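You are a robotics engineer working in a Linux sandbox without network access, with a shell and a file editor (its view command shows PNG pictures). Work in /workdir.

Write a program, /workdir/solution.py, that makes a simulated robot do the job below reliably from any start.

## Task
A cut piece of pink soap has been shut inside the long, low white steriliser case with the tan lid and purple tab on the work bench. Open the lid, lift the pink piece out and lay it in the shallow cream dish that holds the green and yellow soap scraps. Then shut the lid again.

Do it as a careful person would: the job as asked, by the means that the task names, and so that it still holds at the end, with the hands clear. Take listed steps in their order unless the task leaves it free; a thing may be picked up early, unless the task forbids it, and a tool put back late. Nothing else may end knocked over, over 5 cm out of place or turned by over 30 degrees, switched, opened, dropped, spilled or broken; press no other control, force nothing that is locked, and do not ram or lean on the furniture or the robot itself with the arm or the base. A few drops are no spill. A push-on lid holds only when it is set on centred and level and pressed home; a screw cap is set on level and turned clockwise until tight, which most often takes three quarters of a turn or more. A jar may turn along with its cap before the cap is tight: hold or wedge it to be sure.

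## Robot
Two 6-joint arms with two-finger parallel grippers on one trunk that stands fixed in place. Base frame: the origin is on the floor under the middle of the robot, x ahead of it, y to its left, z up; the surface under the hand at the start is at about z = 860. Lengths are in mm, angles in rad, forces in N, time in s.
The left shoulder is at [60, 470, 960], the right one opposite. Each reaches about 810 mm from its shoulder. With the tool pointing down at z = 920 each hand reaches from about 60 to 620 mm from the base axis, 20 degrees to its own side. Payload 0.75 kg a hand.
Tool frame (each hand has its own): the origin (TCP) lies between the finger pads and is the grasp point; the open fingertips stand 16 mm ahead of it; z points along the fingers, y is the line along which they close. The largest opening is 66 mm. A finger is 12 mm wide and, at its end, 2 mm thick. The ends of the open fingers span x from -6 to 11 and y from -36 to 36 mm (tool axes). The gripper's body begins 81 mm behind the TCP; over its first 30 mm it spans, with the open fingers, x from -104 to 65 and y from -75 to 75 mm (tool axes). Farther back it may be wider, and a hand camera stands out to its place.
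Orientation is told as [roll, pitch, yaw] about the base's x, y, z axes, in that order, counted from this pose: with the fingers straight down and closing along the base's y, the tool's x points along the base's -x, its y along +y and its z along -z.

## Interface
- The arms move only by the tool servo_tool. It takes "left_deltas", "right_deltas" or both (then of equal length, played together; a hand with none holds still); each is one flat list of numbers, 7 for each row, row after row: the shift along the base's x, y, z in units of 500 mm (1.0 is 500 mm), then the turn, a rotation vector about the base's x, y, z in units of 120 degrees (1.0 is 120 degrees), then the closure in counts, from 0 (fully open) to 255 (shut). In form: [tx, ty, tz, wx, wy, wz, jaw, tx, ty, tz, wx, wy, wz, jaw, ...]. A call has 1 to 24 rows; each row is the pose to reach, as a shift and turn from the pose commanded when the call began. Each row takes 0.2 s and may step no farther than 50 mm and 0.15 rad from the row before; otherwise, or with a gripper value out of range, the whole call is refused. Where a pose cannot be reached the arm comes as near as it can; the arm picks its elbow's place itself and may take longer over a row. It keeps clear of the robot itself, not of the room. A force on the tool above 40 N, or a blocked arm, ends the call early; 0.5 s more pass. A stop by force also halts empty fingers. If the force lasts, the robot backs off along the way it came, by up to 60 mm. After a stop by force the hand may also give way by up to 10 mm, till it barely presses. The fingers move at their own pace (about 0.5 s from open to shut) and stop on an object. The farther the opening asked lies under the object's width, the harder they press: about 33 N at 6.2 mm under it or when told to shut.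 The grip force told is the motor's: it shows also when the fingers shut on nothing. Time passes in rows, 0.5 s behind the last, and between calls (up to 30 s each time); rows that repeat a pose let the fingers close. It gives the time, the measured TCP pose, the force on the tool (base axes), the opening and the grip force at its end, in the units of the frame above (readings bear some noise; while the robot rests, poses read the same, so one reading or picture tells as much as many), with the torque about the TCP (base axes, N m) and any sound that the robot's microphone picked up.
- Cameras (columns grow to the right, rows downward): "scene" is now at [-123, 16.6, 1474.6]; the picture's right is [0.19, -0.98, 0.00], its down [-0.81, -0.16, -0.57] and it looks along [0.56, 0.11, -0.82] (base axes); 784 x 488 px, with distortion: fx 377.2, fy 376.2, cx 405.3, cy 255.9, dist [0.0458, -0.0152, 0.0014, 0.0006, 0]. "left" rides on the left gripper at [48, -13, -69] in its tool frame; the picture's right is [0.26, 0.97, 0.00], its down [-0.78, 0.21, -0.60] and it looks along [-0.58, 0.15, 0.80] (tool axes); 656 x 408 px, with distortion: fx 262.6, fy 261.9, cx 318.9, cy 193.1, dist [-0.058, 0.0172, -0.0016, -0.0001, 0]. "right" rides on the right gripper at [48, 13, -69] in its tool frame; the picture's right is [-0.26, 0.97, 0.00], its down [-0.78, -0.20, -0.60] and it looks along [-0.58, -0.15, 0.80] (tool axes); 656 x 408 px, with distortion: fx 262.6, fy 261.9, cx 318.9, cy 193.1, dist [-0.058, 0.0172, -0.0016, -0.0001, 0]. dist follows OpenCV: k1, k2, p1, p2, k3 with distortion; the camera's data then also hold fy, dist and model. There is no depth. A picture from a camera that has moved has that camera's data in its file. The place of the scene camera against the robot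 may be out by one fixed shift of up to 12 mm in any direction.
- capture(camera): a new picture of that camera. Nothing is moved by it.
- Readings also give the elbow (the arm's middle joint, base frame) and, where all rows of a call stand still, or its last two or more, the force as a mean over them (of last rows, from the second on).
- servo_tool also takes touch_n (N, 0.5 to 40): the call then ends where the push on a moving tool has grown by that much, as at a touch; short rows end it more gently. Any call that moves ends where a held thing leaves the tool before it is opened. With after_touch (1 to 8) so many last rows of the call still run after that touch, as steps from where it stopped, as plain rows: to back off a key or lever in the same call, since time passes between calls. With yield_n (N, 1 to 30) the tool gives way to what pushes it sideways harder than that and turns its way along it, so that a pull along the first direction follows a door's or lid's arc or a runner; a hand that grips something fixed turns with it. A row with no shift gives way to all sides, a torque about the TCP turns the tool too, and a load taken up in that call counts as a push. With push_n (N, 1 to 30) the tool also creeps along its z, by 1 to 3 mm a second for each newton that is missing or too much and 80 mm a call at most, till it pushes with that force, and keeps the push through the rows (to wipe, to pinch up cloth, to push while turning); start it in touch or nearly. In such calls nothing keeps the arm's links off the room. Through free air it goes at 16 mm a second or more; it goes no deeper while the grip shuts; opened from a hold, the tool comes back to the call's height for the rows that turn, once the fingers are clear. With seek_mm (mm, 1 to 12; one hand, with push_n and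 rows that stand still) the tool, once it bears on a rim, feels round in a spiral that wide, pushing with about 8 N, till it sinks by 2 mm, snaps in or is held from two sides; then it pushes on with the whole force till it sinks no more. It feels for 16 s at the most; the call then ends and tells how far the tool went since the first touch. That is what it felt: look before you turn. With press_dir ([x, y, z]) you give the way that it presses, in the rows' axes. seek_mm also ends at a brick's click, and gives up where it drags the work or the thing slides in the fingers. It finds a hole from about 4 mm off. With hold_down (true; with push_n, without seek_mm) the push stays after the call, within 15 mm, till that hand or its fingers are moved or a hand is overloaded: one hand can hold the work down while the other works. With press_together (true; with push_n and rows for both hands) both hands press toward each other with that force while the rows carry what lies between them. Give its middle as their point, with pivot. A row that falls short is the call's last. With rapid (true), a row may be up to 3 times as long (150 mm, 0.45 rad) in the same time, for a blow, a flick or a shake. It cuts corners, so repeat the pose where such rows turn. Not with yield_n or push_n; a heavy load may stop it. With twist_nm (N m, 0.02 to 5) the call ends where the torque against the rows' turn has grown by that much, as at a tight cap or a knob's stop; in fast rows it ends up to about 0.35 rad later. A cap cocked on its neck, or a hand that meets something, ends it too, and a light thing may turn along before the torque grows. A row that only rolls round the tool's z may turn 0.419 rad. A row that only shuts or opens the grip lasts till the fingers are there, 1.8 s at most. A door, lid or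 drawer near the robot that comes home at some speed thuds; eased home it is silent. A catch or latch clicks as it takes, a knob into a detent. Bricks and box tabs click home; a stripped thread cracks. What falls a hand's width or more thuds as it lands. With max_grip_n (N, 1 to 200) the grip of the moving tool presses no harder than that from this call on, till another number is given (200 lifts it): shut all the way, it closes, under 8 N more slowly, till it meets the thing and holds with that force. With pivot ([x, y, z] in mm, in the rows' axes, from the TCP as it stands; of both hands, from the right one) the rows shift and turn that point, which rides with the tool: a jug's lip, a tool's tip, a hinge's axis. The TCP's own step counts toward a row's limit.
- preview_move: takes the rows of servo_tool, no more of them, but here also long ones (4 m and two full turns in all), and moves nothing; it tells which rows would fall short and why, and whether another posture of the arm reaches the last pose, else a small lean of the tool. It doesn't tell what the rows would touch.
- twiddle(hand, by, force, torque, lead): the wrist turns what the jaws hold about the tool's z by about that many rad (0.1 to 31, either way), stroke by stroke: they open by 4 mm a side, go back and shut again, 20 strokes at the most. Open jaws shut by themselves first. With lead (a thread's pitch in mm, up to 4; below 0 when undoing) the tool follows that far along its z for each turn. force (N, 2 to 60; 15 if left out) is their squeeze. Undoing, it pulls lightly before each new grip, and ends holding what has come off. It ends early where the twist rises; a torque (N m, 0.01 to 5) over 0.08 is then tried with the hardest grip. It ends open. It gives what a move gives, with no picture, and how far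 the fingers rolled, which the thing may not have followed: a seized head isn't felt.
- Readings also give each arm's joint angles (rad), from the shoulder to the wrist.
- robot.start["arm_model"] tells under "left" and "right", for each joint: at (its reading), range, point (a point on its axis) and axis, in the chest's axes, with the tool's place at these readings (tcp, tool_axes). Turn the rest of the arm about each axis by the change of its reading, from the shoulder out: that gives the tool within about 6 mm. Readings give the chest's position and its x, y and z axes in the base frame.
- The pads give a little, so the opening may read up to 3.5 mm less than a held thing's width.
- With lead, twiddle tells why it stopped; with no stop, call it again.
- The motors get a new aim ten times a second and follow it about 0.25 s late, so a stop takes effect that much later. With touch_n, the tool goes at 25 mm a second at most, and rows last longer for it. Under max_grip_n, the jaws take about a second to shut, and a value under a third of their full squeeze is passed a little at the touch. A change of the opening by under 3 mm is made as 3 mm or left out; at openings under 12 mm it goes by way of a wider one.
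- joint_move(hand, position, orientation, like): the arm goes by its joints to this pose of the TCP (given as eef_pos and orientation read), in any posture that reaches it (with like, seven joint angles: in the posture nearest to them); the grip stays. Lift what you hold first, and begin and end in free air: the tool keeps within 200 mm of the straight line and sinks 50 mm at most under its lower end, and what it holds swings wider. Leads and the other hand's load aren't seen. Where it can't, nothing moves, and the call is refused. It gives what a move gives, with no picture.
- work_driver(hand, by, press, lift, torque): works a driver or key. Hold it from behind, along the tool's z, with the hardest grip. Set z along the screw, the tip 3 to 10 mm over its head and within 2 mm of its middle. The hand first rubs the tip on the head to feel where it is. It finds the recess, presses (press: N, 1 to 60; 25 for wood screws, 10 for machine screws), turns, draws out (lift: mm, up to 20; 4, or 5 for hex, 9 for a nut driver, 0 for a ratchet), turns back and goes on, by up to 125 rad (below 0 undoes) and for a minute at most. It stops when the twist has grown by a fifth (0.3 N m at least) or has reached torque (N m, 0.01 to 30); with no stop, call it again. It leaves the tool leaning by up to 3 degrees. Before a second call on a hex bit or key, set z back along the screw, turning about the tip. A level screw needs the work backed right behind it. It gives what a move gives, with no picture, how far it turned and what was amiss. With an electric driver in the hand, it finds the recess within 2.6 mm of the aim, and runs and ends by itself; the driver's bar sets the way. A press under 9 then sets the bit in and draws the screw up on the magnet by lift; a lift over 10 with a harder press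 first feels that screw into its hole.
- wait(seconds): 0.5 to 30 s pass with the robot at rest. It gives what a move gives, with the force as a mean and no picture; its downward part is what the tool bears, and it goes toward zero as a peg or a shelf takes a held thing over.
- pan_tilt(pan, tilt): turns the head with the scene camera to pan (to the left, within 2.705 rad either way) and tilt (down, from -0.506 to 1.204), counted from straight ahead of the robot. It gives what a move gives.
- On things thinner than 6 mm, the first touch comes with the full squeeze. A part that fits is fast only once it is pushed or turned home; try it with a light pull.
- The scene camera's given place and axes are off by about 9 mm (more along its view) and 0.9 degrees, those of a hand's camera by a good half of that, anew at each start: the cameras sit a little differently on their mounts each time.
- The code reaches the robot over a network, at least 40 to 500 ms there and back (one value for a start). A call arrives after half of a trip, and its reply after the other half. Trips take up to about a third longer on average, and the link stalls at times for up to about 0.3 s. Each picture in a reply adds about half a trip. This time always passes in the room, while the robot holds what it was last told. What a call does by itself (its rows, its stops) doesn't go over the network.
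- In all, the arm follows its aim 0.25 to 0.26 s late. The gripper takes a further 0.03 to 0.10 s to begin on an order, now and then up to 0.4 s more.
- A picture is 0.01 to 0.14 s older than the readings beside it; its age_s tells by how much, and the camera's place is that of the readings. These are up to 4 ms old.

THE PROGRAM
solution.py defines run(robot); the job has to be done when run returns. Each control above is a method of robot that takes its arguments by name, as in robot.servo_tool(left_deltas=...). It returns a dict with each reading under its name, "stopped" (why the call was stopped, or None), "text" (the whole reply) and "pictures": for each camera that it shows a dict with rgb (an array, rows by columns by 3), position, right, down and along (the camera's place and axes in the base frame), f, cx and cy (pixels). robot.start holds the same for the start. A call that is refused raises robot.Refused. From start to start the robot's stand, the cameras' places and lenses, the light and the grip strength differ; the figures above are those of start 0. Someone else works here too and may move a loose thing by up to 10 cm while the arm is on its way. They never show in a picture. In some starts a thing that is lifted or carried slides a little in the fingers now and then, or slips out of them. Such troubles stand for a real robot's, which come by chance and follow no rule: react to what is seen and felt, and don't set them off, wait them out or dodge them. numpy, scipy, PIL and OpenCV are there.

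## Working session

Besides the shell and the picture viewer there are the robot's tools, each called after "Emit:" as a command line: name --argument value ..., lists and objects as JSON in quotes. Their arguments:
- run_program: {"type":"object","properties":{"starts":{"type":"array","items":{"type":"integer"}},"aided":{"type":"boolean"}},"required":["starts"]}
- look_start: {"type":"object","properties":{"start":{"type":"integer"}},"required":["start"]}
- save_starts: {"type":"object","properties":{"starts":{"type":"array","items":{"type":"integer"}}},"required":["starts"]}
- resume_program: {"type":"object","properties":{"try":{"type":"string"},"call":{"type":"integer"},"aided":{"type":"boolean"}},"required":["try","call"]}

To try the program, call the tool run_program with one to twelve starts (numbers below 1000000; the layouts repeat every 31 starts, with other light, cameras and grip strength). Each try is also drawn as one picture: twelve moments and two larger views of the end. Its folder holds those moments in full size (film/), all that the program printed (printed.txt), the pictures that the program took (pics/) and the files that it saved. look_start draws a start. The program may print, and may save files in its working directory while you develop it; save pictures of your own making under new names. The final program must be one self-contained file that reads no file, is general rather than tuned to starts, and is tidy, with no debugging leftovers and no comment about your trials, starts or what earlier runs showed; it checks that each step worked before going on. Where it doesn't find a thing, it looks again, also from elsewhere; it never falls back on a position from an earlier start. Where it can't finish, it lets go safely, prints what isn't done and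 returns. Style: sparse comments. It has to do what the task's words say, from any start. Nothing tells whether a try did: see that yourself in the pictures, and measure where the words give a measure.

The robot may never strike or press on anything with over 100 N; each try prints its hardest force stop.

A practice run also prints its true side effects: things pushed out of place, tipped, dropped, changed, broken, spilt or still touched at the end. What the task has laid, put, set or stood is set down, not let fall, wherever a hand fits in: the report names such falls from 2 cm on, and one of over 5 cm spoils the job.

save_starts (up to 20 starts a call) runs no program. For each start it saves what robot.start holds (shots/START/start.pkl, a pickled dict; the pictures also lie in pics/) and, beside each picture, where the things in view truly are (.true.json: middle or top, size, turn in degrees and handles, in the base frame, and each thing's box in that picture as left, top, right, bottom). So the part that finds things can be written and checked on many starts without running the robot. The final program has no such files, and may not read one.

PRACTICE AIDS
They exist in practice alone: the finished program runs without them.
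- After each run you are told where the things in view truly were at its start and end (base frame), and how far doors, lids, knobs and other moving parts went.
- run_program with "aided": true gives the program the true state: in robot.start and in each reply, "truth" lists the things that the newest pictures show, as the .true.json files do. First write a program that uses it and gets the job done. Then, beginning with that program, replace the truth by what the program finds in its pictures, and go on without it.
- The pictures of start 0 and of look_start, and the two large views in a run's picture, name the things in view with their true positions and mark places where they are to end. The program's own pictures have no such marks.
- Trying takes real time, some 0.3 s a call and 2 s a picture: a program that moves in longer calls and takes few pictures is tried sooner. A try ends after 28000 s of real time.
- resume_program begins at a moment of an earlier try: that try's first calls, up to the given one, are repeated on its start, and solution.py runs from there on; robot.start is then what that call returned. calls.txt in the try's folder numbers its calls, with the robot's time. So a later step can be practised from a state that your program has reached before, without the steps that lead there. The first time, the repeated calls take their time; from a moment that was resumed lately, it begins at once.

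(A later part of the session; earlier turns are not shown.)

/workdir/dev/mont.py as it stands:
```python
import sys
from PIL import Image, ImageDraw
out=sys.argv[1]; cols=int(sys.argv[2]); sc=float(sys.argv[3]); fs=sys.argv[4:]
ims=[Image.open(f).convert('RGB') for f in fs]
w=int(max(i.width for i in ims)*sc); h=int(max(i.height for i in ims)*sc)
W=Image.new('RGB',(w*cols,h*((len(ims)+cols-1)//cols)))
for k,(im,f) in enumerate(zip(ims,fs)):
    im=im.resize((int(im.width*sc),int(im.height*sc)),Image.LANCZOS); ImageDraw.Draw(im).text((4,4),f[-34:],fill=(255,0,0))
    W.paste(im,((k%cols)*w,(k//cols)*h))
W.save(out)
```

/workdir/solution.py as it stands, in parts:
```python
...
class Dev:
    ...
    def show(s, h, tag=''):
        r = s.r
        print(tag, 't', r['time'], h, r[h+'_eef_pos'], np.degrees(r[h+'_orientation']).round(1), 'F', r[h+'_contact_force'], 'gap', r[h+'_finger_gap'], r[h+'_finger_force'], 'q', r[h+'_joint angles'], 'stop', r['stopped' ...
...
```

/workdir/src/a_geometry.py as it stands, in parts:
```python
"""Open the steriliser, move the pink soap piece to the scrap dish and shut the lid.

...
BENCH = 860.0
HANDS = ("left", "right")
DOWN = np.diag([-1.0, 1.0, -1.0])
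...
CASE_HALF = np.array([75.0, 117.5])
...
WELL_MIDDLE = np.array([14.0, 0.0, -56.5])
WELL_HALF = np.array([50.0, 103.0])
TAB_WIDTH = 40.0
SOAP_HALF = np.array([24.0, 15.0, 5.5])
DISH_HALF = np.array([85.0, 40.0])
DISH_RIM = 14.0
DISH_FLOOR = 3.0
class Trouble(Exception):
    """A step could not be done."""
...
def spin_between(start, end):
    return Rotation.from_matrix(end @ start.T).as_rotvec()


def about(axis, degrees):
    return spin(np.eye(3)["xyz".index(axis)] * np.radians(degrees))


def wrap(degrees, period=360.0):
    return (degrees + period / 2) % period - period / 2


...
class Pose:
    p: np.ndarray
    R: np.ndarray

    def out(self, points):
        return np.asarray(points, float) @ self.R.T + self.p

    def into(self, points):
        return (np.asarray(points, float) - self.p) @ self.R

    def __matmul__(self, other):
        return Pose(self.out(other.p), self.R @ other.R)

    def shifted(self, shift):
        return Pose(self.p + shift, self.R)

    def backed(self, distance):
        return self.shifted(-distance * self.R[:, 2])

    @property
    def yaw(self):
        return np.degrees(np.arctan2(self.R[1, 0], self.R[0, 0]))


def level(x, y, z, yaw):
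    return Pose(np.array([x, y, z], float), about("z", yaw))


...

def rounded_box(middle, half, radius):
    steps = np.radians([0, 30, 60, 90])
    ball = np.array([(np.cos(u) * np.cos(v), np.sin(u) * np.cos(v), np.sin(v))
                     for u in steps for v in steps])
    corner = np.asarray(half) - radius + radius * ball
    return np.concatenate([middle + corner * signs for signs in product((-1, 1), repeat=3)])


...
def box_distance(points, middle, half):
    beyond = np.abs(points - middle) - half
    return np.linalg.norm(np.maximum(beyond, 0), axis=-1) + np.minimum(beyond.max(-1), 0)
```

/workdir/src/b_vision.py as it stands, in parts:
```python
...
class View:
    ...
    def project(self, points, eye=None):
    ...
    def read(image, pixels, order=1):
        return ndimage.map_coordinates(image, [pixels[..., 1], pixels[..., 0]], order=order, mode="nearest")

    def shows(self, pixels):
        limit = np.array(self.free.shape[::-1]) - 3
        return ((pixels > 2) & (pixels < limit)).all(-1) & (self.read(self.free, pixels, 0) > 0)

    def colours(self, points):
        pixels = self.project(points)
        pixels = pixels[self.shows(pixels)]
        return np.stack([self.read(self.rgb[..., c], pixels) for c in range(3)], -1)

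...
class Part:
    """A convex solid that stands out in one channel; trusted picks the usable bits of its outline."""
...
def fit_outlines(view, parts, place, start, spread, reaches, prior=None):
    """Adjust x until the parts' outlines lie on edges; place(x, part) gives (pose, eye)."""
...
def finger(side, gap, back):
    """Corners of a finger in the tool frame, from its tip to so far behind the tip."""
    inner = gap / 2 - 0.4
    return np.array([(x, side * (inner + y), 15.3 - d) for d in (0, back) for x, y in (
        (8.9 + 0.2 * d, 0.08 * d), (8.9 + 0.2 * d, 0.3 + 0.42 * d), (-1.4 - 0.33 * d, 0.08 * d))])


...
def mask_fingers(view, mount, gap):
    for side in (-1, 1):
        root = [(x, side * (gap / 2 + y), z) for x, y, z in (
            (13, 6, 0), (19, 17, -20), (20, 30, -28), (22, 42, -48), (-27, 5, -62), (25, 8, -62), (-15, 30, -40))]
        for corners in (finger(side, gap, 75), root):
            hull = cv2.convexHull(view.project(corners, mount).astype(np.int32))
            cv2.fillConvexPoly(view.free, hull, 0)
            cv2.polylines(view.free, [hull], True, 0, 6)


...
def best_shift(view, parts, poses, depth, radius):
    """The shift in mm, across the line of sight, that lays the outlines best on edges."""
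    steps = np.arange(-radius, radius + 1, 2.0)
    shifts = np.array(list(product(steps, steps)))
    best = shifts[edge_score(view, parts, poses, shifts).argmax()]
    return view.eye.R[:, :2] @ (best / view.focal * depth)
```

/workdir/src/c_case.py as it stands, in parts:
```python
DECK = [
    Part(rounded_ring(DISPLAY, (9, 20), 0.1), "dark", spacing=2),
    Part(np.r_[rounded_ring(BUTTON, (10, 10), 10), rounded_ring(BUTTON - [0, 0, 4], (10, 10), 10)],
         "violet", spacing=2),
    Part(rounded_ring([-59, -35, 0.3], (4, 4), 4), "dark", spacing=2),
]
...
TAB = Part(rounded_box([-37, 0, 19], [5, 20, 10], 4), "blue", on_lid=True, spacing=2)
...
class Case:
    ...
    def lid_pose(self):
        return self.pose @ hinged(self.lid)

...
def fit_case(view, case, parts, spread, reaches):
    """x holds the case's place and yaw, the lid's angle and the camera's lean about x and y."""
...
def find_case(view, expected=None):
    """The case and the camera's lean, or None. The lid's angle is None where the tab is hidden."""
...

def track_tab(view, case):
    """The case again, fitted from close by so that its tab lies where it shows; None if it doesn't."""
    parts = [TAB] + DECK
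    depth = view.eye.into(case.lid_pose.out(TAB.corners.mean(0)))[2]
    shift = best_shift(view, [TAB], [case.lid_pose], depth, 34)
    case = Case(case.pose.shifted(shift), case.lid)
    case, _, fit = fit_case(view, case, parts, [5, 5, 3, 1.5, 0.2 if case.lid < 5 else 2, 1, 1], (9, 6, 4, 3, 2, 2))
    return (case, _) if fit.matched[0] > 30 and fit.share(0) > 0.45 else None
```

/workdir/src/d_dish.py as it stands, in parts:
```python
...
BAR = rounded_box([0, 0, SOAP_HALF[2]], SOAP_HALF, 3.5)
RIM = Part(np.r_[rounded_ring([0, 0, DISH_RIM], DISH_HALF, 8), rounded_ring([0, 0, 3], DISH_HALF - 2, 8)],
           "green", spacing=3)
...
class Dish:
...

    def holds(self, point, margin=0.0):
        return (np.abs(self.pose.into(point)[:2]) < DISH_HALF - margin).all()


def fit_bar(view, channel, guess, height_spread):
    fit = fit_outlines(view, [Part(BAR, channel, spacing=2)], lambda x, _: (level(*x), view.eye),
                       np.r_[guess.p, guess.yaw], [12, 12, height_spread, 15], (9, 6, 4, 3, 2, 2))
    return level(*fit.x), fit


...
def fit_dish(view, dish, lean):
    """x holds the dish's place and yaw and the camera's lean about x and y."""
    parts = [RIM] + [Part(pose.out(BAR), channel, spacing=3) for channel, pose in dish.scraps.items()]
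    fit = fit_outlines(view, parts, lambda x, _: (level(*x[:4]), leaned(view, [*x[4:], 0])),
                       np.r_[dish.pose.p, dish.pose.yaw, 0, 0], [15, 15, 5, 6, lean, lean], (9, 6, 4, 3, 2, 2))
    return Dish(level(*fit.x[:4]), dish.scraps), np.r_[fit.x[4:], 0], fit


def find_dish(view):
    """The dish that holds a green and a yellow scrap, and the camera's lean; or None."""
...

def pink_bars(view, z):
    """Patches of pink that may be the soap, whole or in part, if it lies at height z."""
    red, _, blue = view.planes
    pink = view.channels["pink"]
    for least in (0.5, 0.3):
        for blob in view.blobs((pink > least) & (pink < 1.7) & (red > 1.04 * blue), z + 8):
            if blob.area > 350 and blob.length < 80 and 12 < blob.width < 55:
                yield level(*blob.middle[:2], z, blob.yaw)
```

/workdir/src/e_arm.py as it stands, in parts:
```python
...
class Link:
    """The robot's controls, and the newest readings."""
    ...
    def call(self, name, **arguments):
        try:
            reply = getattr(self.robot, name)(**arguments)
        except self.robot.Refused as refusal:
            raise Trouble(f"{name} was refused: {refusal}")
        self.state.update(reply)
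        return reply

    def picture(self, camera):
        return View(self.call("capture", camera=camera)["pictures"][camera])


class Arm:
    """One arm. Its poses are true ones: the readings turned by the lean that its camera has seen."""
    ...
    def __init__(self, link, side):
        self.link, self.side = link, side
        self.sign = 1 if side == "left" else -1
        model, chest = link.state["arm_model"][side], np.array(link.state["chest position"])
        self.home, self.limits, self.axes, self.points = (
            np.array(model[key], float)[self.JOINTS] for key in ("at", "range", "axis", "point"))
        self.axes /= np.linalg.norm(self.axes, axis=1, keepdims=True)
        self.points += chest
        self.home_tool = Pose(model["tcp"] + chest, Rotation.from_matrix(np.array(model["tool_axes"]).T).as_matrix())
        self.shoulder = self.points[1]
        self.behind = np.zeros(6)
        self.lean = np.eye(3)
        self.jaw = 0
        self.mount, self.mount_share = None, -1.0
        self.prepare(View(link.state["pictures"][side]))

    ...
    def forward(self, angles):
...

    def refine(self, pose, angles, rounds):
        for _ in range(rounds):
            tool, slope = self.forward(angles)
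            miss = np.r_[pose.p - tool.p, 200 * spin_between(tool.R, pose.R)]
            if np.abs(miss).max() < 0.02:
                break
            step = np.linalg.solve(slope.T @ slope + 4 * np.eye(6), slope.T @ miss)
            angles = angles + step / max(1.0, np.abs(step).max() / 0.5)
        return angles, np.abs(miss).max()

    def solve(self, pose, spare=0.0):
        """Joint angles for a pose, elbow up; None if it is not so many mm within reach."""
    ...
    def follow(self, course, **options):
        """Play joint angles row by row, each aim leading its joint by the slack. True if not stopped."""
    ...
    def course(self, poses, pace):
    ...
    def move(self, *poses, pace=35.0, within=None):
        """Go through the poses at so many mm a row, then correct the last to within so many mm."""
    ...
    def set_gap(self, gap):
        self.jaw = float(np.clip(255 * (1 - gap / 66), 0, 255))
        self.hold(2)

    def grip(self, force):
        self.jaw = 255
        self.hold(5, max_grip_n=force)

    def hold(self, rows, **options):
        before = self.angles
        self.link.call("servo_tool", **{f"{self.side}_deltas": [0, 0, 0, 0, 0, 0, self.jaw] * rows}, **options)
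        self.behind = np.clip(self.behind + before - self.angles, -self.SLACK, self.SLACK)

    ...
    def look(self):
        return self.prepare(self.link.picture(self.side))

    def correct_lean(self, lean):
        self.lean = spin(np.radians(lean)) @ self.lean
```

```bash
cd /workdir; python3 - <<'E'
s=open('src/c_case.py').read()
a=s.index("def track_tab")
s=s[:a]+'''def track_tab(view, case):
    """The case again, fitted from close by so that its tab lies where it shows; None if it doesn't."""
    depth = view.eye.into(case.lid_pose.out(TAB.corners.mean(0)))[2]
    case = Case(case.pose.shifted(best_shift(view, [TAB], [case.lid_pose], depth, 34)), case.lid)
    spread = [5, 5, 3, 1.5, 2 if case.lid else 0.01, 0.01, 0.01]
    case, _, fit = fit_case(view, case, [TAB] + DECK, spread, (9, 6, 4, 3, 2, 2))
    return case if fit.matched[0] > 30 and fit.share(0) > 0.45 else None
'''
open('src/c_case.py','w').write(s)
s=open('src/a_geometry.py').read()
s=s.replace('''    def shifted(self, shift):''','''    def inverse(self):
        return Pose(-self.p @ self.R, self.R.T)

    def shifted(self, shift):''')
s=s.replace('''def level(x, y, z, yaw):''','''def apart(one, other):
    return np.linalg.norm(one.p - other.p)


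def level(x, y, z, yaw):''')
s=s.replace('''def rounded_box(''','''def reaching(heading, tilt):
    """Tool axes with the hand's camera toward the heading and the fingers leaning that way."""
    return about("z", heading) @ about("y", -tilt) @ about("z", 180) @ DOWN


def lattice(*axes):
    return np.array(list(product(*axes)), float)


def rounded_box(''')
open('src/a_geometry.py','w').write(s)
s=open('src/d_dish.py').read()
s=s.replace('''def pink_bars''','''def track_dish(view, dish):
    depth = view.eye.into(dish.pose.p)[2]
    shift = best_shift(view, dish.parts, [dish.pose] * 3, depth, 24)
    dish, _, fit = fit_dish(view, Dish(dish.pose.shifted(shift), dish.scraps), 0.01)
    return dish if fit.share() > 0.65 and fit.matched.sum() > 80 else None


def pink_bars''')
s=s.replace('''    parts = [RIM] + [Part(pose.out(BAR), channel, spacing=3) for channel, pose in dish.scraps.items()]
    fit = fit_outlines(view, parts,''','''    fit = fit_outlines(view, dish.parts,''')
s=s.replace('''    def holds(self''','''    @property
    def parts(self):
        return [RIM] + [Part(pose.out(BAR), channel, spacing=3) for channel, pose in self.scraps.items()]

    def holds(self''')
s+='''

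def track_held(view, held):
    """The soap's pose in the tool frame, after any slide between the fingers; None if it doesn't show."""
    def place(x, _):
        return view.tool @ held.shifted([x[0], 0, x[1]]) @ Pose(np.zeros(3), about("y", x[2])), view.eye

    fit = fit_outlines(view, [Part(BAR, "pink", spacing=2)], place, np.zeros(3), [6, 2, 5], (24, 14, 8, 4, 2, 2))
    return view.tool.inverse() @ place(fit.x, None)[0] if fit.share() > 0.6 else None
'''
open('src/d_dish.py','w').write(s)
s=open('src/b_vision.py').read()
s=s.replace('''        for corners in (finger(side, gap, 75), root):
            hull = cv2.convexHull(view.project(corners, mount).astype(np.int32))
            cv2.fillConvexPoly(view.free, hull, 0)
            cv2.polylines(view.free, [hull], True, 0, 6)
''','''        for corners in (finger(side, gap, 75), root):
            view.hide(corners, mount)
''')
s=s.replace('''    def colours(self, points):''','''    def hide(self, corners, eye=None):
        hull = cv2.convexHull(self.project(corners, eye).astype(np.int32))
        cv2.fillConvexPoly(self.free, hull, 0)
        cv2.polylines(self.free, [hull], True, 0, 6)

    def colours(self, points):''')
open('src/b_vision.py','w').write(s)
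E
cat > src/f_job.py <<'E'


# ---------------------------------------------------------------- the job

BODY = np.r_[lattice(np.linspace(-30, 65, 8), np.linspace(-75, 75, 9), (-81, -96, -111)),
             lattice(np.linspace(-104, -40, 6), (-28, 0, 28), (-81, -96, -111)),
             lattice((33, 48, 63), (-28, 0, 28), (-58, -70))]
TAB_SPOT = np.array([-37.0, 0.0, 24.0])  # where the tab is pinched, in the lid's frame
TAB_PAD = np.array([2.0, 0.0, 9.0])  # the same point in the tool frame
FINGER_END = np.array([3.7, 0.0, 15.3])
TAB_TILT = 35.0
MOST_BEND = 112.0  # lid angle plus hand tilt at which the fingers still clear the lid's edge
RELEASE = 9.0


def fingers(gap):
    return np.concatenate([finger(side, gap + 3, back) for side in (-1, 1) for back in (7, 14, 28, 45, 66)])


def tab_grasp(case, tilt=None):
    axes = reaching(case.pose.yaw, min(TAB_TILT, MOST_BEND - case.lid) if tilt is None else tilt)
    return Pose(case.lid_pose.out(TAB_SPOT) - axes @ TAB_PAD, axes)


def off_tab(grasp, distance):
    return grasp @ level(0.15 * distance, 0, -distance, 0)


class Job:
    def __init__(self, robot):
        self.link = Link(robot)
        self.arms = [Arm(self.link, side) for side in HANDS]
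        self.case = self.dish = self.soap = None
        self.held = None  # the soap's pose in the tool frame while it is carried
        self.active = None
        self.scene_shift = np.zeros(3)

    # ---- moving among the things

    def room(self, points):
        """Each point's distance from the case, its lid, the dish's rim and the scraps."""
        distances = [np.full(points.shape[:-1], 100.0)]
        if self.case:
            local, lid = self.case.pose.into(points), self.case.lid_pose.into(points)
            distances += [np.maximum(box_distance(local, [0, 0, -37], [*CASE_HALF, 37]),
                                     -box_distance(local[..., :2], WELL_MIDDLE[:2], WELL_HALF)),
                          box_distance(lid, [16, 0, 5], [58, 113.5, 4.5]),
                          box_distance(lid, [-37, 0, 19], [5, 20, 10])]
        if self.dish:
            local = self.dish.pose.into(points)
            distances.append(np.maximum(box_distance(local, [0, 0, 0], [*DISH_HALF, DISH_RIM]),
                                        -box_distance(local[..., :2], 0, DISH_HALF - 4)))
            distances += [box_distance(scrap.into(local), [0, 0, SOAP_HALF[2]], SOAP_HALF)
                          for scrap in self.dish.scraps.values()]
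        return np.min(distances, 0)

    def support(self, point):
        """The height of what lies under this point."""
        local = self.case.pose.into(point)[:2]
        if box_distance(local, WELL_MIDDLE[:2], WELL_HALF) < 0 and self.case.lid > 30:
            return self.case.pose.p[2] + WELL_MIDDLE[2]
        if box_distance(local, 0, CASE_HALF) < 0:
            return self.case.pose.p[2]
        return self.dish.pose.p[2] + DISH_FLOOR if self.dish.holds(point) else BENCH

    def nearest(self, point):
        return min(self.arms, key=lambda arm: np.linalg.norm(arm.shoulder - point))

    def travel(self, arm, goal, pace=35.0, within=None):
        """Go to the goal by the lowest way that is clear."""
        shape = np.r_[BODY, fingers(arm.gap)]
        if self.held:
            shape = np.r_[shape, self.held.out(BAR[::4])]
        ends = [arm.tool, goal]
        need = min(18.0, *(self.room(end.out(shape)).min() - 2 for end in ends))
        best = (-np.inf, None)
        for height, along_tool in product(BENCH + np.array([0, 55, 115, 160, 230, 280]), (True, False)):
            route = [end.backed((height - end.p[2]) / -end.R[2, 2]) if along_tool
                     else end.shifted([0, 0, height - end.p[2]]) for end in ends if end.p[2] < height] + [goal]
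            if all(arm.solve(pose) is not None for pose in route):
                tools = [arm.true(angles) for angles in arm.course(route, 12)]
                sag = min(min(end.p[2] for end in ends) - 5, BENCH + 45) - min(tool.p[2] for tool in tools)
                room = min(self.room(tool.out(shape)).min() for tool in tools) if sag < 0 else -sag
                best = max(best, (room, route), key=lambda option: option[0])
                if room >= need:
                    break
        if best[0] < min(need, 3.0):
            raise Trouble(f"the {arm.side} hand has no clear way to {goal.p.round()}")
        arm.move(*best[1], pace=pace, within=within)

    def park(self, arm):
        self.travel(arm, Pose(np.array([280, arm.sign * 420, BENCH + 260]), reaching(arm.sign * 40, 0)), pace=44)
        arm.set_gap(66)

    def use(self, arm):
        if self.active not in (None, arm):
            self.park(self.active)
        self.active = arm

    def back_off(self):
        """Put down what is held, open the fingers and draw them back."""
        arm = self.active
        if arm is None:
            return
        if self.held and arm.gap > 8:
            self.put_down(arm)
        self.held = None
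        arm.set_gap(max(arm.gap + RELEASE, 50) if arm.gap > 8 else 40)
        for distance in (45, 25, 10):
            if arm.solve(arm.tool.backed(distance)) is not None:
                arm.follow(arm.course([arm.tool.backed(distance)], 12))
                break

    def put_down(self, arm):
        soap = arm.tool @ self.held
        pose = arm.tool.shifted([0, 0, self.support(soap.p) + 1 - soap.out(BAR)[:, 2].min()])
        if arm.solve(pose) is not None:
            arm.follow(arm.course([pose], 10))
        self.soap = arm.tool @ self.held

    def insist(self, what, done, step, tries):
        """Repeat a step until it is seen to have worked."""
        for left in range(tries, -1, -1):
            try:
                if done():
                    return
                if left:
                    step()
            except Trouble as trouble:
                print(f"While trying to {what}: {trouble}")
                self.back_off()
        raise Trouble(f"could not {what}")

    # ---- looking

    def scene(self):
        view = self.link.picture("scene")
        view.eye = view.eye.shifted(self.scene_shift)
        return view

    def overviews(self):
        """Pictures of the bench: from the head, turned several ways, then from the hands."""
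        self.use(None)
        yield self.scene()
        for pan, tilt in ((0.3, 0.85), (-0.3, 0.85), (0.0, 0.95)):
            self.link.call("pan_tilt", pan=pan, tilt=tilt)
            yield self.scene()
        for arm, x in product(self.arms, (330, 430)):
            self.use(arm)
            self.travel(arm, Pose(np.array([x, arm.sign * 110, BENCH + 260]), reaching(0, 25)))
            yield arm.look()

    def find_things(self):
        case = dish = None
        for view in self.overviews():
            case = case or find_case(copy(view))
            dish = dish or find_dish(view)
            if case and dish:
                break
        if not case or not dish:
            raise Trouble(f"the {'dish' if case else 'case'} is not to be seen")
        if case[0].lid is None:
            case[0].lid = self.case.lid if self.case else 0.0
        self.case, self.dish = case[0], dish[0]

    def true_up(self, arm, view, find, known):
        """Correct the hand's lean by a level thing that it sees, and its yaw, once, by the head's view of it."""
        found = find(view)
        if not found:
            return None
        thing, lean = found
        twist = wrap(known.pose.yaw - thing.pose.yaw, 180)
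        first = not arm.trued and abs(twist) < 8 and apart(known.pose, thing.pose) < 45
        arm.correct_lean(lean + [0, 0, 0.9 * twist * first])
        found = find(arm.prepare(view))
        if found and first:
            if not any(other.trued for other in self.arms):
                self.scene_shift = found[0].pose.p - known.pose.p
                self.dish.pose = self.dish.pose.shifted(self.scene_shift)
            arm.trued = True
        return found and found[0]

    def survey(self):
        """Look down on the case with the hand that works it, and give that picture."""
        for offset in ((35, 0), (10, 0), (35, -20), (10, 20)):
            arm = self.nearest(self.case.pose.p)
            self.use(arm)
            self.travel(arm, Pose(self.case.pose.out([*offset, 165]), reaching(self.case.pose.yaw, TAB_TILT)))
            arm.set_gap(66)
            view = arm.look()
            case = self.true_up(arm, view, lambda v: find_case(v, self.case.pose), self.case)
            if case and case.lid is not None and apart(case.pose, self.case.pose) < 45:
                self.case = Case(case.pose, case.lid if case.lid > 6 else 0.0)
                return view
            self.find_things()
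        raise Trouble("the hand's camera does not show the case")

    def hover(self, arm, point):
        """A picture of this place from above."""
        self.use(arm)
        for height, heading, tilt in product((140, 200, 250), (0, 45, -45), (10, 25, 40)):
            pose = Pose(np.r_[point[:2], BENCH + height], reaching(heading, tilt))
            if arm.solve(pose, 10) is not None and self.room(pose.out(np.r_[BODY, fingers(66)])).min() > 25:
                self.travel(arm, pose)
                if not self.held:
                    arm.set_gap(66)
                return self.look_past_soap(arm)
        raise Trouble(f"the {arm.side} hand cannot get above {point.round()}")

    def look_past_soap(self, arm):
        view = arm.look()
        if self.held:
            self.held = track_held(view, self.held) or self.held
            view.hide((arm.tool @ self.held).out(BAR))
        return view

    def inspect_dish(self, arm):
        for offset in ((0, 0, 0), (-30, 0, 0), (20, 0, 0)):
            view = self.hover(arm, self.dish.pose.p + offset)
            dish = self.true_up(arm, view, find_dish, self.dish)
            if dish:
                self.dish = dish
                return view
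            found = find_dish(self.scene())
            if found:
                self.dish = found[0]
            elif not self.held:
                self.find_things()
        raise Trouble("the hand's camera does not show the dish")

    def soaps(self, view):
        heights = {self.case.pose.p[2], self.case.pose.p[2] + WELL_MIDDLE[2], self.dish.pose.p[2] + DISH_FLOOR, BENCH}
        return [bar for z in heights for bar in pink_bars(view, z) if abs(self.support(bar.p) - z) < 0.1]

    def see_soap(self, view):
        fits = [fit_bar(view, "pink", bar, 3.0) for bar in self.soaps(view) if apart(bar, self.soap) < 160]
        fits = [(bar, fit) for bar, fit in fits if fit.share() > 0.6 and abs(bar.p[2] - self.support(bar.p)) < 16]
        if fits:
            self.soap = max(fits, key=lambda f: f[1].share())[0]
        return bool(fits)

    def soap_places(self):
        last = self.soap
        yield last
        yield from sorted(self.soaps(next(self.overviews())), key=lambda bar: apart(bar, last))[:2]
        yield self.case.pose @ level(*WELL_MIDDLE, 0)
        for shift in ((-70, 0, 0), (0, -90, 0), (0, 90, 0), (70, 0, 0)):
            yield last.shifted(shift)

    def find_soap(self):
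        last = self.soap
        for self.soap in self.soap_places():
            if box_distance(self.case.pose.into(self.soap.p)[:2], 0, CASE_HALF) < 0:
                view = self.survey()
            else:
                arm = self.nearest(self.dish.pose.p)
                if np.linalg.norm((self.soap.p - arm.shoulder)[:2]) > 590:
                    arm = self.nearest(self.soap.p)
                elif not arm.trued:
                    self.inspect_dish(arm)
                view = self.hover(arm, self.soap.p)
            if self.see_soap(view):
                return view
        self.soap = last
        raise Trouble("the pink soap is not to be seen")

    # ---- the lid

    def widest(self, arm):
        for angle in range(92, 70, -1):
            grasp = tab_grasp(Case(self.case.pose, angle))
            if all(arm.solve(pose, 6) is not None for pose in (grasp, off_tab(grasp, 30))):
                return float(angle)
        raise Trouble("the open lid would be out of reach")

    def take_tab(self, arm):
        for _ in range(3):
            self.travel(arm, off_tab(tab_grasp(self.case), 30), pace=25, within=2)
            before, case = tab_grasp(self.case), track_tab(arm.look(), self.case)
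            if not case:
                raise Trouble("the tab is not where it was")
            self.case = Case(case.pose, case.lid if case.lid > 6 else 0.0)
            if apart(before, tab_grasp(self.case)) < 8:
                break
        grasp = tab_grasp(self.case)
        arm.move(off_tab(grasp, 12), grasp, pace=8, within=1)
        arm.grip(12)
        if abs(arm.gap - TAB_WIDTH) > 4:
            raise Trouble("the fingers missed the tab")

    def swing_lid(self, opening):
        arm = self.active
        self.widest(arm)
        self.take_tab(arm)
        start, goal = self.case.lid, self.widest(arm) if opening else 0.0
        tilts = np.minimum(TAB_TILT, MOST_BEND - np.array([start, goal]))
        shares = (1 - np.cos(np.linspace(0, np.pi, 4 + int(abs(goal - start) / 3)))[1:]) / 2
        poses = [tab_grasp(Case(self.case.pose, start + share * (goal - start)), np.interp(share, (0, 1), tilts))
                 for share in shares]
        arm.move(*poses, pace=14)
        self.case.lid = goal
        arm.set_gap(66)
        arm.move(off_tab(poses[-1], 30), pace=10)

    def lid_is(self, least, most):
        self.survey()
        return least <= self.case.lid <= most

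    def open_lid(self):
        self.insist("open the lid", lambda: self.lid_is(76, 120), lambda: self.swing_lid(True), 4)

    def shut_lid(self):
        self.insist("shut the lid", lambda: self.lid_is(0, 0), lambda: self.swing_lid(False), 4)

    # ---- the soap

    def soap_grasp(self, arm):
        """The grasp that leaves the hand most room, and the width that it closes on."""
        options = []
        for turn, tilt, along in product((0, 180, 90, 270), (0, 6, 12, 18, 25, -8), (0, -6, 6, -12, 12)):
            width = 2 * SOAP_HALF[0 if turn % 180 else 1]
            if turn % 180 and along:
                continue
            heading = self.soap.yaw + turn
            axes = reaching(heading, tilt)
            grasp = Pose(self.soap.out([along, 0, 1.5 + abs(tilt) / 11]) - axes @ FINGER_END, axes)
            ways = (grasp, grasp.backed(25), grasp.backed(50))
            body, tips = (min(self.room(way.out(shape)).min() for way in ways) for shape in (BODY, fingers(width + 16)))
            if body > 3 and tips > -1:
                cost = abs(tilt - 6) / 6 + abs(along) / 3 + abs(wrap(heading)) / 45 + (width > 40) * 6
                options.append((cost - min(body, 20) - min(tips, 10), grasp, width))
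        for _, grasp, width in sorted(options, key=lambda option: option[0]):
            if all(arm.solve(pose, 5) is not None for pose in (grasp, grasp.backed(50))):
                return grasp, width
        raise Trouble(f"the {arm.side} hand has no room to take the soap")

    def take_soap(self, arm):
        grasp, width = self.soap_grasp(arm)
        arm.set_gap(width + 20)
        for _ in range(3):
            self.travel(arm, grasp.backed(50), pace=25, within=3)
            if not self.see_soap(arm.look()):
                raise Trouble("the soap is not where it was")
            before, (grasp, width) = grasp, self.soap_grasp(arm)
            if apart(before, grasp) < 14 and np.linalg.norm(spin_between(before.R, grasp.R)) < 0.25:
                break
        arm.set_gap(width + 20)
        arm.move(grasp.backed(35), grasp.backed(10), grasp, pace=9, within=1)
        arm.grip(12)
        if abs(arm.gap - width) > 5:
            raise Trouble("the fingers missed the soap")
        soap = self.soap if self.soap.R[:, 0] @ grasp.R[:, 0] > 0 else self.soap @ level(0, 0, 0, 180)
        self.held = arm.tool.inverse() @ soap
        self.held.p[1] = 0
        arm.move(arm.tool.backed(25), pace=9)

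    def best_spot(self, arm, spots, liking):
        """Of these poses for the soap, the tool pose in reach that leaves most room; or None."""
        shape = np.r_[fingers(arm.gap + RELEASE), self.held.out(BAR[::4])]
        options = []
        for spot, like in zip(spots, liking):
            tool = spot @ self.held.inverse()
            tips = self.room(tool.out(shape)).min()
            body = self.room(tool.out(BODY)).min() if tips > 0 else 0
            if body > 6:
                options.append((min(tips, 30) + min(body, 20) + like, tool))
        for _, tool in sorted(options, key=lambda option: -option[0]):
            if all(arm.solve(pose, 8) is not None for pose in (tool, tool.shifted([0, 0, 40]))):
                return tool
        return None

    def dish_spot(self, arm):
        spots = [self.dish.pose @ level(x, y, DISH_FLOOR, yaw)
                 for x, y, yaw in product(range(-60, 61, 2), (-3, 0, 3), (0, 90, 180, 270))]
        now = (arm.tool @ self.held).yaw
        return self.best_spot(arm, spots, [-abs(wrap(spot.yaw - now)) / 20 for spot in spots])

    def bench_spot(self, arm):
        """A place on the bare bench that the other hand reaches as well."""
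        view, other = self.scene(), self.nearest(self.dish.pose.p)
        xs, ys = np.arange(100, 620, 5.0), np.arange(-400, 400, 5.0)
        points = lattice(xs, ys, [BENCH])
        pixels = view.project(points)
        colour = view.read(ndimage.uniform_filter(view.channels["green"], 3), pixels)
        room = self.room(points)
        bare = (np.abs(colour - np.median(colour[(room > 15) & (room < 90)])) < 0.27) & view.shows(pixels) & (room > 0)
        free = 5 * ndimage.distance_transform_edt(np.pad(bare.reshape(len(xs), -1), 1))[1:-1, 1:-1].ravel()
        farthest = np.max([np.linalg.norm((points - a.shoulder)[:, :2], axis=1) for a in (arm, other)], 0)
        liking = np.minimum(free, 65) - np.maximum(farthest - 530, 0) / 2 - np.linalg.norm(points - arm.tool.p, axis=1) / 20
        chosen = [i for i in np.argsort(-liking)[:120] if free[i] > 32 and farthest[i] < 585]
        return self.best_spot(arm, [level(*points[i], 0) for i in chosen], liking[chosen])

    def release(self, arm, pose):
        lowest = (pose @ self.held).out(BAR)[:, 2].min()
        pose = pose.shifted([0, 0, (pose @ self.held).p[2] - lowest + 0.5])
        arm.move(pose.shifted([0, 0, 18]), pose, pace=7, within=1)
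        self.soap, self.held = arm.tool @ self.held, None
        arm.set_gap(arm.gap + RELEASE)
        arm.move(arm.tool.shifted([0, 0, 35]), pace=9)

    def lay_in_dish(self, arm):
        for _ in range(5):
            before = self.dish_spot(arm)
            if not before:
                raise Trouble("there is no room in the dish within reach")
            self.travel(arm, before.shifted([0, 0, 40]), pace=22, within=3)
            dish = track_dish(self.look_past_soap(arm), self.dish)
            if not dish:
                self.inspect_dish(arm)
                continue
            self.dish = dish
            spot = self.dish_spot(arm)
            if spot and apart(before, spot) < 10:
                return self.release(arm, spot)
        raise Trouble("the dish does not keep its place")

    def lay_on_bench(self, arm):
        spot = self.bench_spot(arm)
        if not spot:
            raise Trouble("there is no bare place where both hands reach")
        self.travel(arm, spot.shifted([0, 0, 30]), pace=22)
        self.look_past_soap(arm)
        self.release(arm, spot)

    def carry_soap(self):
        """Take the soap to the dish or, if this hand doesn't reach there, to where the other one gets it."""
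        arm = self.active
        self.take_soap(arm)
        try:
            if arm is self.nearest(self.dish.pose.p):
                self.lay_in_dish(arm)
            else:
                self.lay_on_bench(arm)
        finally:
            if self.held:
                self.soap = arm.tool @ self.held

    def soap_is_in_dish(self):
        view = self.find_soap()
        if apart(self.soap, self.dish.pose) > 130:
            return False
        self.dish = track_dish(view, self.dish) or self.dish
        corners = self.soap.out(BAR)
        return all(self.dish.holds(corner, 1) for corner in corners)

    def move_soap(self):
        self.soap = self.case.pose @ level(*WELL_MIDDLE, 0)
        self.insist("lay the pink soap in the dish", self.soap_is_in_dish, self.carry_soap, 10)

    def prepare(self):
        for arm in self.arms:
            self.park(arm)
        self.find_things()


def run(robot):
    job = Job(robot)
    steps = {"open the lid": job.open_lid, "lay the pink soap in the dish": job.move_soap, "shut the lid": job.shut_lid}
    try:
        job.prepare()
        for name in list(steps):
            steps[name]()
            del steps[name]
    except Trouble as trouble:
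        print(f"Giving up: {trouble}. Not done: {'; '.join(steps)}.")
    try:
        if steps:
            job.back_off()
        job.use(None)
    except Trouble as trouble:
        print(f"The hand could not be drawn clear: {trouble}")
E
python3 - <<'E'
s=open('/workdir/src/e_arm.py').read()
s=s.replace('''        self.lean = np.eye(3)
''','''        self.lean = np.eye(3)
        self.trued = False
''')
s=s.replace('''    def refine(self''','''    def true(self, angles):
        tool = self.forward(angles)[0]
        return Pose(tool.p, self.lean @ tool.R)

    def refine(self''')
s=s.replace('''        self.jaw = float(np.clip(255 * (1 - gap / 66), 0, 255))
        self.hold(2)
''','''        jaw = float(np.clip(255 * (1 - gap / 66), 0, 255))
        if abs(jaw - self.jaw) > 1:
            self.jaw = jaw
            self.hold(2)
''')
open('/workdir/src/e_arm.py','w').write(s)
E
cat > dev/wrap.py <<'E'


import pickle, time, traceback
_run = run
def run(robot):
    np.set_printoptions(precision=1, suppress=True, linewidth=200)
    log = []; out = []
    def fmt(x):
        if isinstance(x, Case): return f'Case({fmt(x.pose)} lid {x.lid if x.lid is None else round(float(x.lid), 1)})'
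        if isinstance(x, Dish): return f'Dish({fmt(x.pose)})'
        if isinstance(x, Pose): return f'{x.p} y{x.yaw:.1f} t{np.degrees(np.arccos(min(1, abs(x.R[2, 2])))):.1f}'
        if isinstance(x, tuple): return ' '.join(fmt(y) for y in x)
        if isinstance(x, (View, Fit)): return '' if isinstance(x, View) else f'share {x.share():.2f} {x.matched}'
        return str(x)
    def say(*a): out.append(f'[{len(log)} {log[-1][2].get("time", "") if log else ""}] ' + ' '.join(fmt(x) for x in a))
    class Spy:
        start = robot.start; Refused = robot.Refused
        def __getattr__(s, name):
            def f(**kw):
                r = getattr(robot, name)(**kw); d = {k: v for k, v in r.items() if k not in ('pictures', 'truth')}
                d['pictures'] = {c: {k: (cv2.imencode('.png', np.asarray(v, np.uint8))[1] if k == 'rgb' else v) for k, v in p.items()} for c, p in (r.get('pictures') or {}).items()}
                log.append((name, kw, d))
                ex = [k for k in r['text'].split('\n') if k and not k.startswith(('left_', 'right_', 'chest', 'head', 'time')) and 'joints allow' not in k]
                if name == 'servo_tool' and (ex or r['stopped']): say('TEXT', r['stopped'], ex)
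                for t in r.get('truth', []) if name == 'capture' else []:
                    if t['name'] in ('uv steriliser box', 'uv steriliser lid', 'soap scrap dish') or (t['name'] == 'soap scrap' and t['centre'][1] > -150):
                        key = (t['name'], str(t['centre']), t.get('yaw'), t.get('tilt'))
                        if key not in seen: seen.add(key); say('   TRUE', *key)
                return r
            return f
    seen = set()
    g = globals()
    def trace(name):
        f = g[name]
        def w(*a, **k):
            r = f(*a, **k); say(' ', name, r); return r
        g[name] = w
    for n in ('find_case', 'track_tab', 'find_dish', 'track_dish', 'track_held'): trace(n)
    def method(name, after):
        f = getattr(Job, name)
        def w(s, *a, **k):
            r = f(s, *a, **k); say(name, *after(s, r, *a)); return r
        setattr(Job, name, w)
    method('see_soap', lambda s, r, *a: (r, s.soap))
    method('soap_grasp', lambda s, r, *a: (r, 'room %.1f %.1f' % (s.room(r[0].out(BODY)).min(), s.room(r[0].out(fingers(46))).min())))
    method('take_tab', lambda s, r, arm: (arm.tool.p - tab_grasp(s.case).p, arm.gap, 'lean', np.degrees(spin_between(np.eye(3), arm.lean))))
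    method('swing_lid', lambda s, r, *a: (s.case,))
    method('take_soap', lambda s, r, arm: (s.held, arm.gap))
    method('release', lambda s, r, arm, pose: (pose, 'soap', s.soap))
    try:
        _run(Spy())
    except Exception:
        traceback.print_exc()
    finally:
        start = dict(robot.start); start.pop('truth', None)
        pickle.dump((start, log), open('log.pkl', 'wb')); open('trace.txt', 'w').write('\n'.join(out) + '\n')
E
cat > dev/build.sh <<'E'
#!/bin/bash
cd /workdir
cat src/[a-f]_*.py > solution.py
[ "$1" = dev ] && cat dev/wrap.py >> solution.py
[ -n "$2" ] && cat "$2" >> solution.py
python3 -c "import ast;ast.parse(open('solution.py').read())" && wc -l solution.py
E
chmod +x dev/build.sh; dev/build.sh dev
```

```text
1263 solution.py
```

Emit:
run_program --starts '[0]' --aided true

```text
start 0: the program ran to its end; ended at 115 s after 54 calls; force stops 0; side effects: none; picture: runs/008_start0/film.png
truly, at the start (base frame, mm): uv steriliser lid middle [430.0, 100.0, 939.0], turned to -0.0 degrees (shut 0.0, open 105.0); soap scrap dish middle [370.0, -170.0, 867.0], turned 90.0 degrees; uv steriliser start button middle [357.0, 25.0, 934.0], slid to -0.0 (shut 0.0, open 3.0); uv steriliser box middle [416.0, 100.0, 897.0], turned -90.0 degrees; soap scrap middle [370.0, -170.0, 868.0], turned -93.0 degrees; soap scrap middle [367.0, -220.0, 868.0], turned -85.0 degrees; uv steriliser box cord middle [530.0, 75.0, 877.0]; rechargeable battery middle [570.0, -55.0, 870.0], turned -174.0 degrees; rechargeable battery middle [570.0, -100.0, 870.0], turned -177.0 degrees; battery tray middle [570.0, -100.0, 868.0], turned -90.0 degrees; rechargeable battery middle [570.0, -145.0, 870.0], turned -180.0 degrees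; battery middle [540.0, -255.0, 867.0], turned 95.0 degrees; reading glasses middle [550.0, 300.0, 868.0], turned 98.0 degrees; baby soother middle [610.0, 35.0, 878.0], turned 110.0 degrees
truly, at the end (base frame, mm): uv steriliser lid middle [488.0, 100.0, 998.0], turned to 86.6 degrees (shut 0.0, open 105.0); soap scrap middle [279.0, -56.0, 865.0], turned 89.0 degrees; soap scrap dish middle [370.0, -170.0, 867.0], turned 90.0 degrees; soap scrap middle [367.0, -220.0, 868.0], turned -85.0 degrees; spent battery box middle [550.0, -440.0, 882.0], turned -94.0 degrees; soap scrap middle [370.0, -170.0, 868.0], turned -93.0 degrees; nine-volt battery middle [550.0, 460.0, 868.0], turned -100.0 degrees; battery middle [540.0, -255.0, 867.0], turned 95.0 degrees; reading glasses middle [550.0, 300.0, 868.0], turned 98.0 degrees; smoke detector test button middle [559.0, 609.0, 896.0], slid to -0.0 (shut 0.0, open 3.0); uv steriliser box middle [416.0, 100.0, 897.0], turned -90.0 degrees; ultrasonic cleaner start button middle [675.0, 302.0, 980.0], slid to -0.0 (shut 0.0, open 3.0); bench inner right top drawer middle [425.0, -390.0, 706.0], slid to 0.0 (shut 0.0, open 347.0); smoke detector middle [588.0, 604.0, 878.0], turned -100.0 degrees; smoke detector battery flap middle [608.0, 600.0, 899.0], turned to -0.0 degrees (shut 0.0, open 110.0); uv steriliser start button middle [356.0, 26.0, 934.0], slid to -0.0 (shut 0.0, open 3.0)
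truly, parts that move: uv steriliser lid turns from 0 (shut) to 105 (open) degrees: -0 at the start, -0 to 88.9 on the way, 86.6 at the end; uv steriliser start button slides from 0 (shut) to 3 (open) mm: -0 at the start, -0 to -0 on the way, -0 at the end; smoke detector test button slides from 0 (shut) to 3 (open) mm: -0 at the start, -0 to -0 on the way, -0 at the end; smoke detector battery flap turns from 0 (shut) to 110 (open) degrees: -0 at the start, -0 to -0 on the way, -0 at the end; ultrasonic cleaner start button slides from 0 (shut) to 3 (open) mm: -0 at the start, -0 to -0 on the way, -0 at the end; bench inner right top drawer slides from 0 (shut) to 347 (open) mm: 0 at the start, 0 to 0 on the way, 0 at the end; bench inner left top drawer slides from 0 (shut) to 347 (open) mm: 0 at the start, 0 to 0 on the way, 0 at the end; battery test button slides from 0 (shut) to 3 (open) mm: -0 at the start, -0 to -0 on the way, -0 at the end
While trying to lay the pink soap in the dish: the right hand cannot get above [ 711. -248.  860.]
While trying to lay the pink soap in the dish: the right hand cannot get above [ 711. -248.  860.]
While trying to lay the pink soap in the dish: the right hand cannot get above [ 711. -248.  860.]
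While trying to lay the pink soap in the dish: the right hand cannot get above [ 711. -248.  860.]
While trying to lay the pink soap in the dish: the right hand cannot get above [ 711. -248.  860.]
While trying to lay the pink soap in the dish: the right hand cannot get above [ 711. -248.  860.]
While trying to lay the pink soap in the dish: the right hand cannot get above [ 711. -248.  860.]
While trying to lay the pink soap in the dish: the right hand cannot get above [ 711. -248.  860.]
While trying to lay the pink soap in the dish: the right hand cannot get above [ 711. -248.  860.]
While trying to lay the pink soap in the dish: the right hand cannot get above [ 711. -248.  860.]
Giving up: could not lay the pink soap in the dish. Not done: lay the pink soap in the dish; shut the lid.
```

```bash
cd /workdir; cat runs/008_start0/trace.txt | cut -c1-260 | head -70; ls runs/008_start0/pics/*.png; wc -l src/*
```

```text
[3 ]    TRUE uv steriliser lid [430.0, 100.0, 939.0] None None
[3 ]    TRUE soap scrap dish [370.0, -170.0, 867.0] 90.0 0
[3 ]    TRUE uv steriliser box [416.0, 100.0, 897.0] -90.0 0
[3 ]   find_case Case([424.1 107.8 946.1] y0.3 t0.0 lid 0.7) [-0.2  0.4  0. ]
[3 ]   find_dish Dish([ 383.8 -167.4  866.5] y90.9 t0.0) [0.1 0.3 0. ]
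[5 ]   find_case Case([413.8 103.  932.2] y0.2 t0.0 lid -2.1) [0.5 0.2 0. ]
[5 ]   find_case Case([413.7 103.2 932.3] y0.3 t0.0 lid -2.1) [0.1 0.  0. ]
[9 ]   track_tab Case([415.6 101.2 933. ] y0.2 t0.0 lid 0.0)
[14 33.0] take_tab [-0.6  0.1  0.2] 39.9 lean [0.5 0.2 0.1]
[18 45.9] swing_lid Case([415.6 101.2 933. ] y0.2 t0.0 lid 88.0)
[20 ]    TRUE uv steriliser lid [488.0, 100.0, 998.0] None None
[20 ]    TRUE soap scrap [430.0, 100.0, 883.0] 90.0 0
[20 ]   find_case Case([418.1 102.1 933.4] y-0.6 t0.0 lid 85.4) [ 0.4 -0.9  0. ]
[20 ]   find_case Case([419.4 102.3 933.5] y-0.6 t0.0 lid 84.9) [ 0.1 -0.4  0. ]
[22 ]   find_case Case([417.8 105.9 930.4] y0.4 t0.0 lid 85.6) [ 0.4 -0.2  0. ]
[22 ]   find_case Case([417.8 106.2 930.5] y0.4 t0.0 lid 85.6) [0. 0. 0.]
[22 ] see_soap True [432.8 107.1 876.6] y-1.6 t0.0
[22 ] soap_grasp [414.  107.6 893.4] y-1.6 t12.0 30.0 room 20.9 7.6
[28 ] see_soap True [429.6 102.3 878.9] y179.1 t0.0
[28 ] soap_grasp [416.8 102.5 895.7] y-0.9 t12.0 30.0 room 18.8 9.9
[34 74.2] take_soap [ 8.   0.  18.5] y0.0 t12.0 29.4
[35 ]    TRUE soap scrap [426.0, 103.0, 906.0] 89.0 0
[37 ]    TRUE soap scrap [280.0, -52.0, 893.0] 90.0 1
[37 ]   track_held [ 8.3 -0.  19.7] y0.0 t9.0
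[43 89.7] release [268.3 -55.  876.4] y-0.0 t12.0 soap [279.  -56.8 861.8] y0.1 t2.8
[47 ]    TRUE soap scrap [279.0, -56.0, 865.0] 89.0 0
[47 ]   find_dish Dish([ 373.7 -168.7  857.7] y89.9 t0.0) [ 0.2 -2.   0. ]
[47 ]   find_dish Dish([ 374.2 -168.6  857.7] y90.8 t0.0) [ 0.1 -0.2  0. ]
[49 ] see_soap False [279.  -56.8 861.8] y0.1 t2.8
runs/008_start0/pics/000_left.png
runs/008_start0/pics/000_right.png
runs/008_start0/pics/000_scene.png
runs/008_start0/pics/004_scene.png
runs/008_start0/pics/006_left.png
runs/008_start0/pics/011_left.png
runs/008_start0/pics/026_left.png
runs/008_start0/pics/029_left.png
runs/008_start0/pics/036_left.png
runs/008_start0/pics/045_scene.png
runs/008_start0/pics/048_left.png
runs/008_start0/pics/061_right.png
runs/008_start0/pics/063_right.png
runs/008_start0/pics/066_scene.png
  125 src/a_geometry.py
  230 src/b_vision.py
   94 src/c_case.py
  107 src/d_dish.py
  180 src/e_arm.py
  471 src/f_job.py
 1207 total
```

View /workdir/runs/008_start0/film.png

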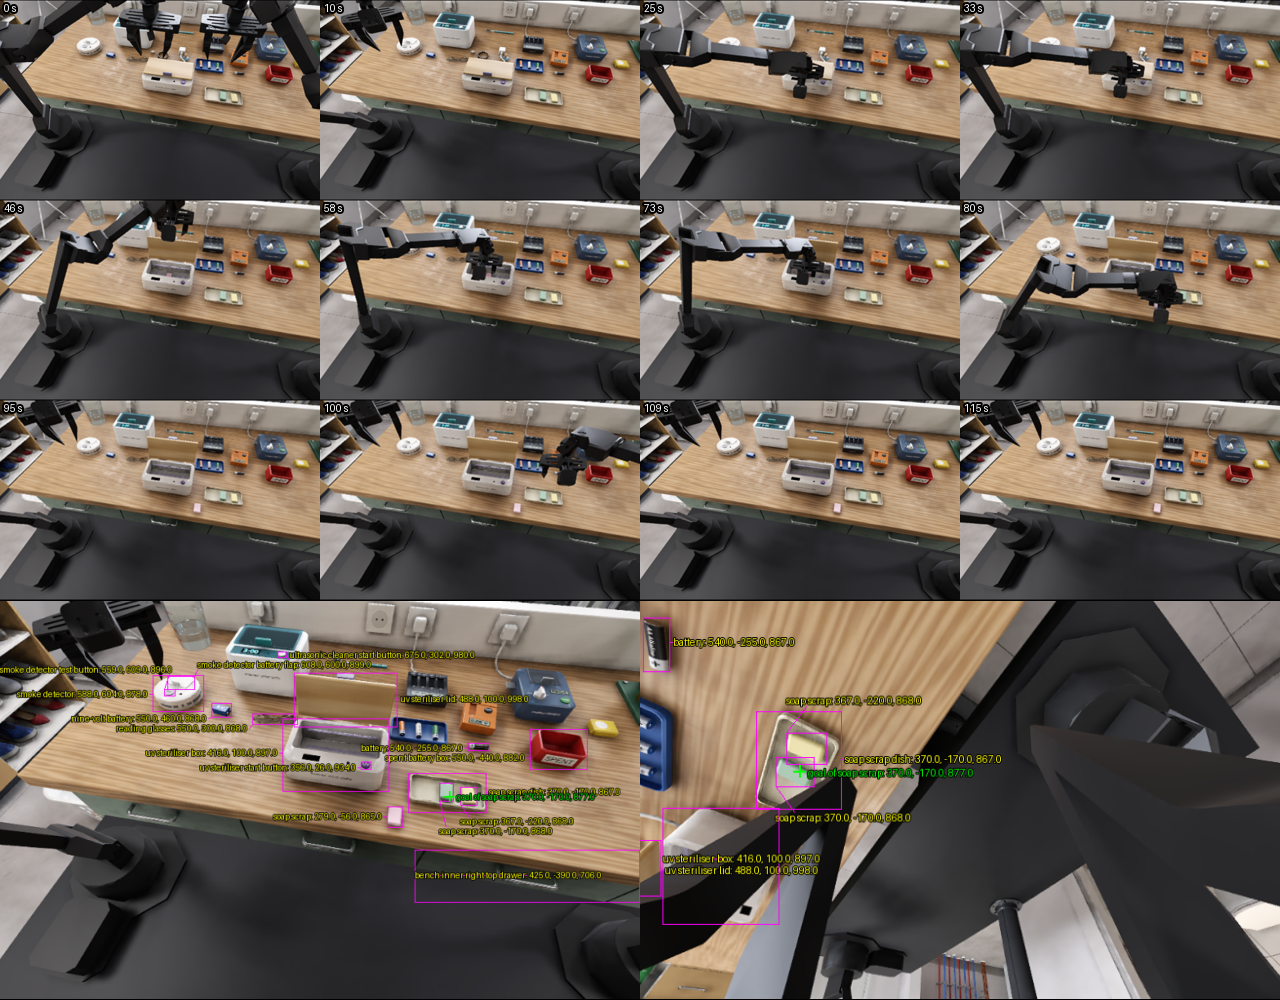

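```bash
cd /workdir; P=runs/008_start0/pics; python3 dev/mont.py view/z.png 3 0.8 $P/006_left.png $P/011_left.png $P/026_left.png $P/036_left.png $P/048_left.png $P/061_right.png $P/063_right.png $P/045_scene.png $P/066_scene.png
python3 - <<'E'
exec(open('/workdir/dev/t.py').read())
P='/workdir/runs/008_start0/pics/'
for f in ('036_left','048_left','063_right'):
    im=np.array(Image.open(P+f+'.png').convert('RGB')).astype(float); r,g,b=cv2.GaussianBlur(im,(0,0),2).transpose(2,0,1)
    k=(r+b-2*g)*5/(r+g+b+30)*(r>b*1.03); y,x=np.unravel_index(cv2.erode(k,np.ones((15,15))).argmax(),k.shape); print(f,x,y,im[y,x],k[y,x])
E
```

```text
036_left 345 114 [97. 70. 73.] 0.5316539399157262
048_left 280 166 [61. 47. 54.] 0.5402806101917411
063_right 301 105 [222. 195. 214.] 0.3406602205547323
```

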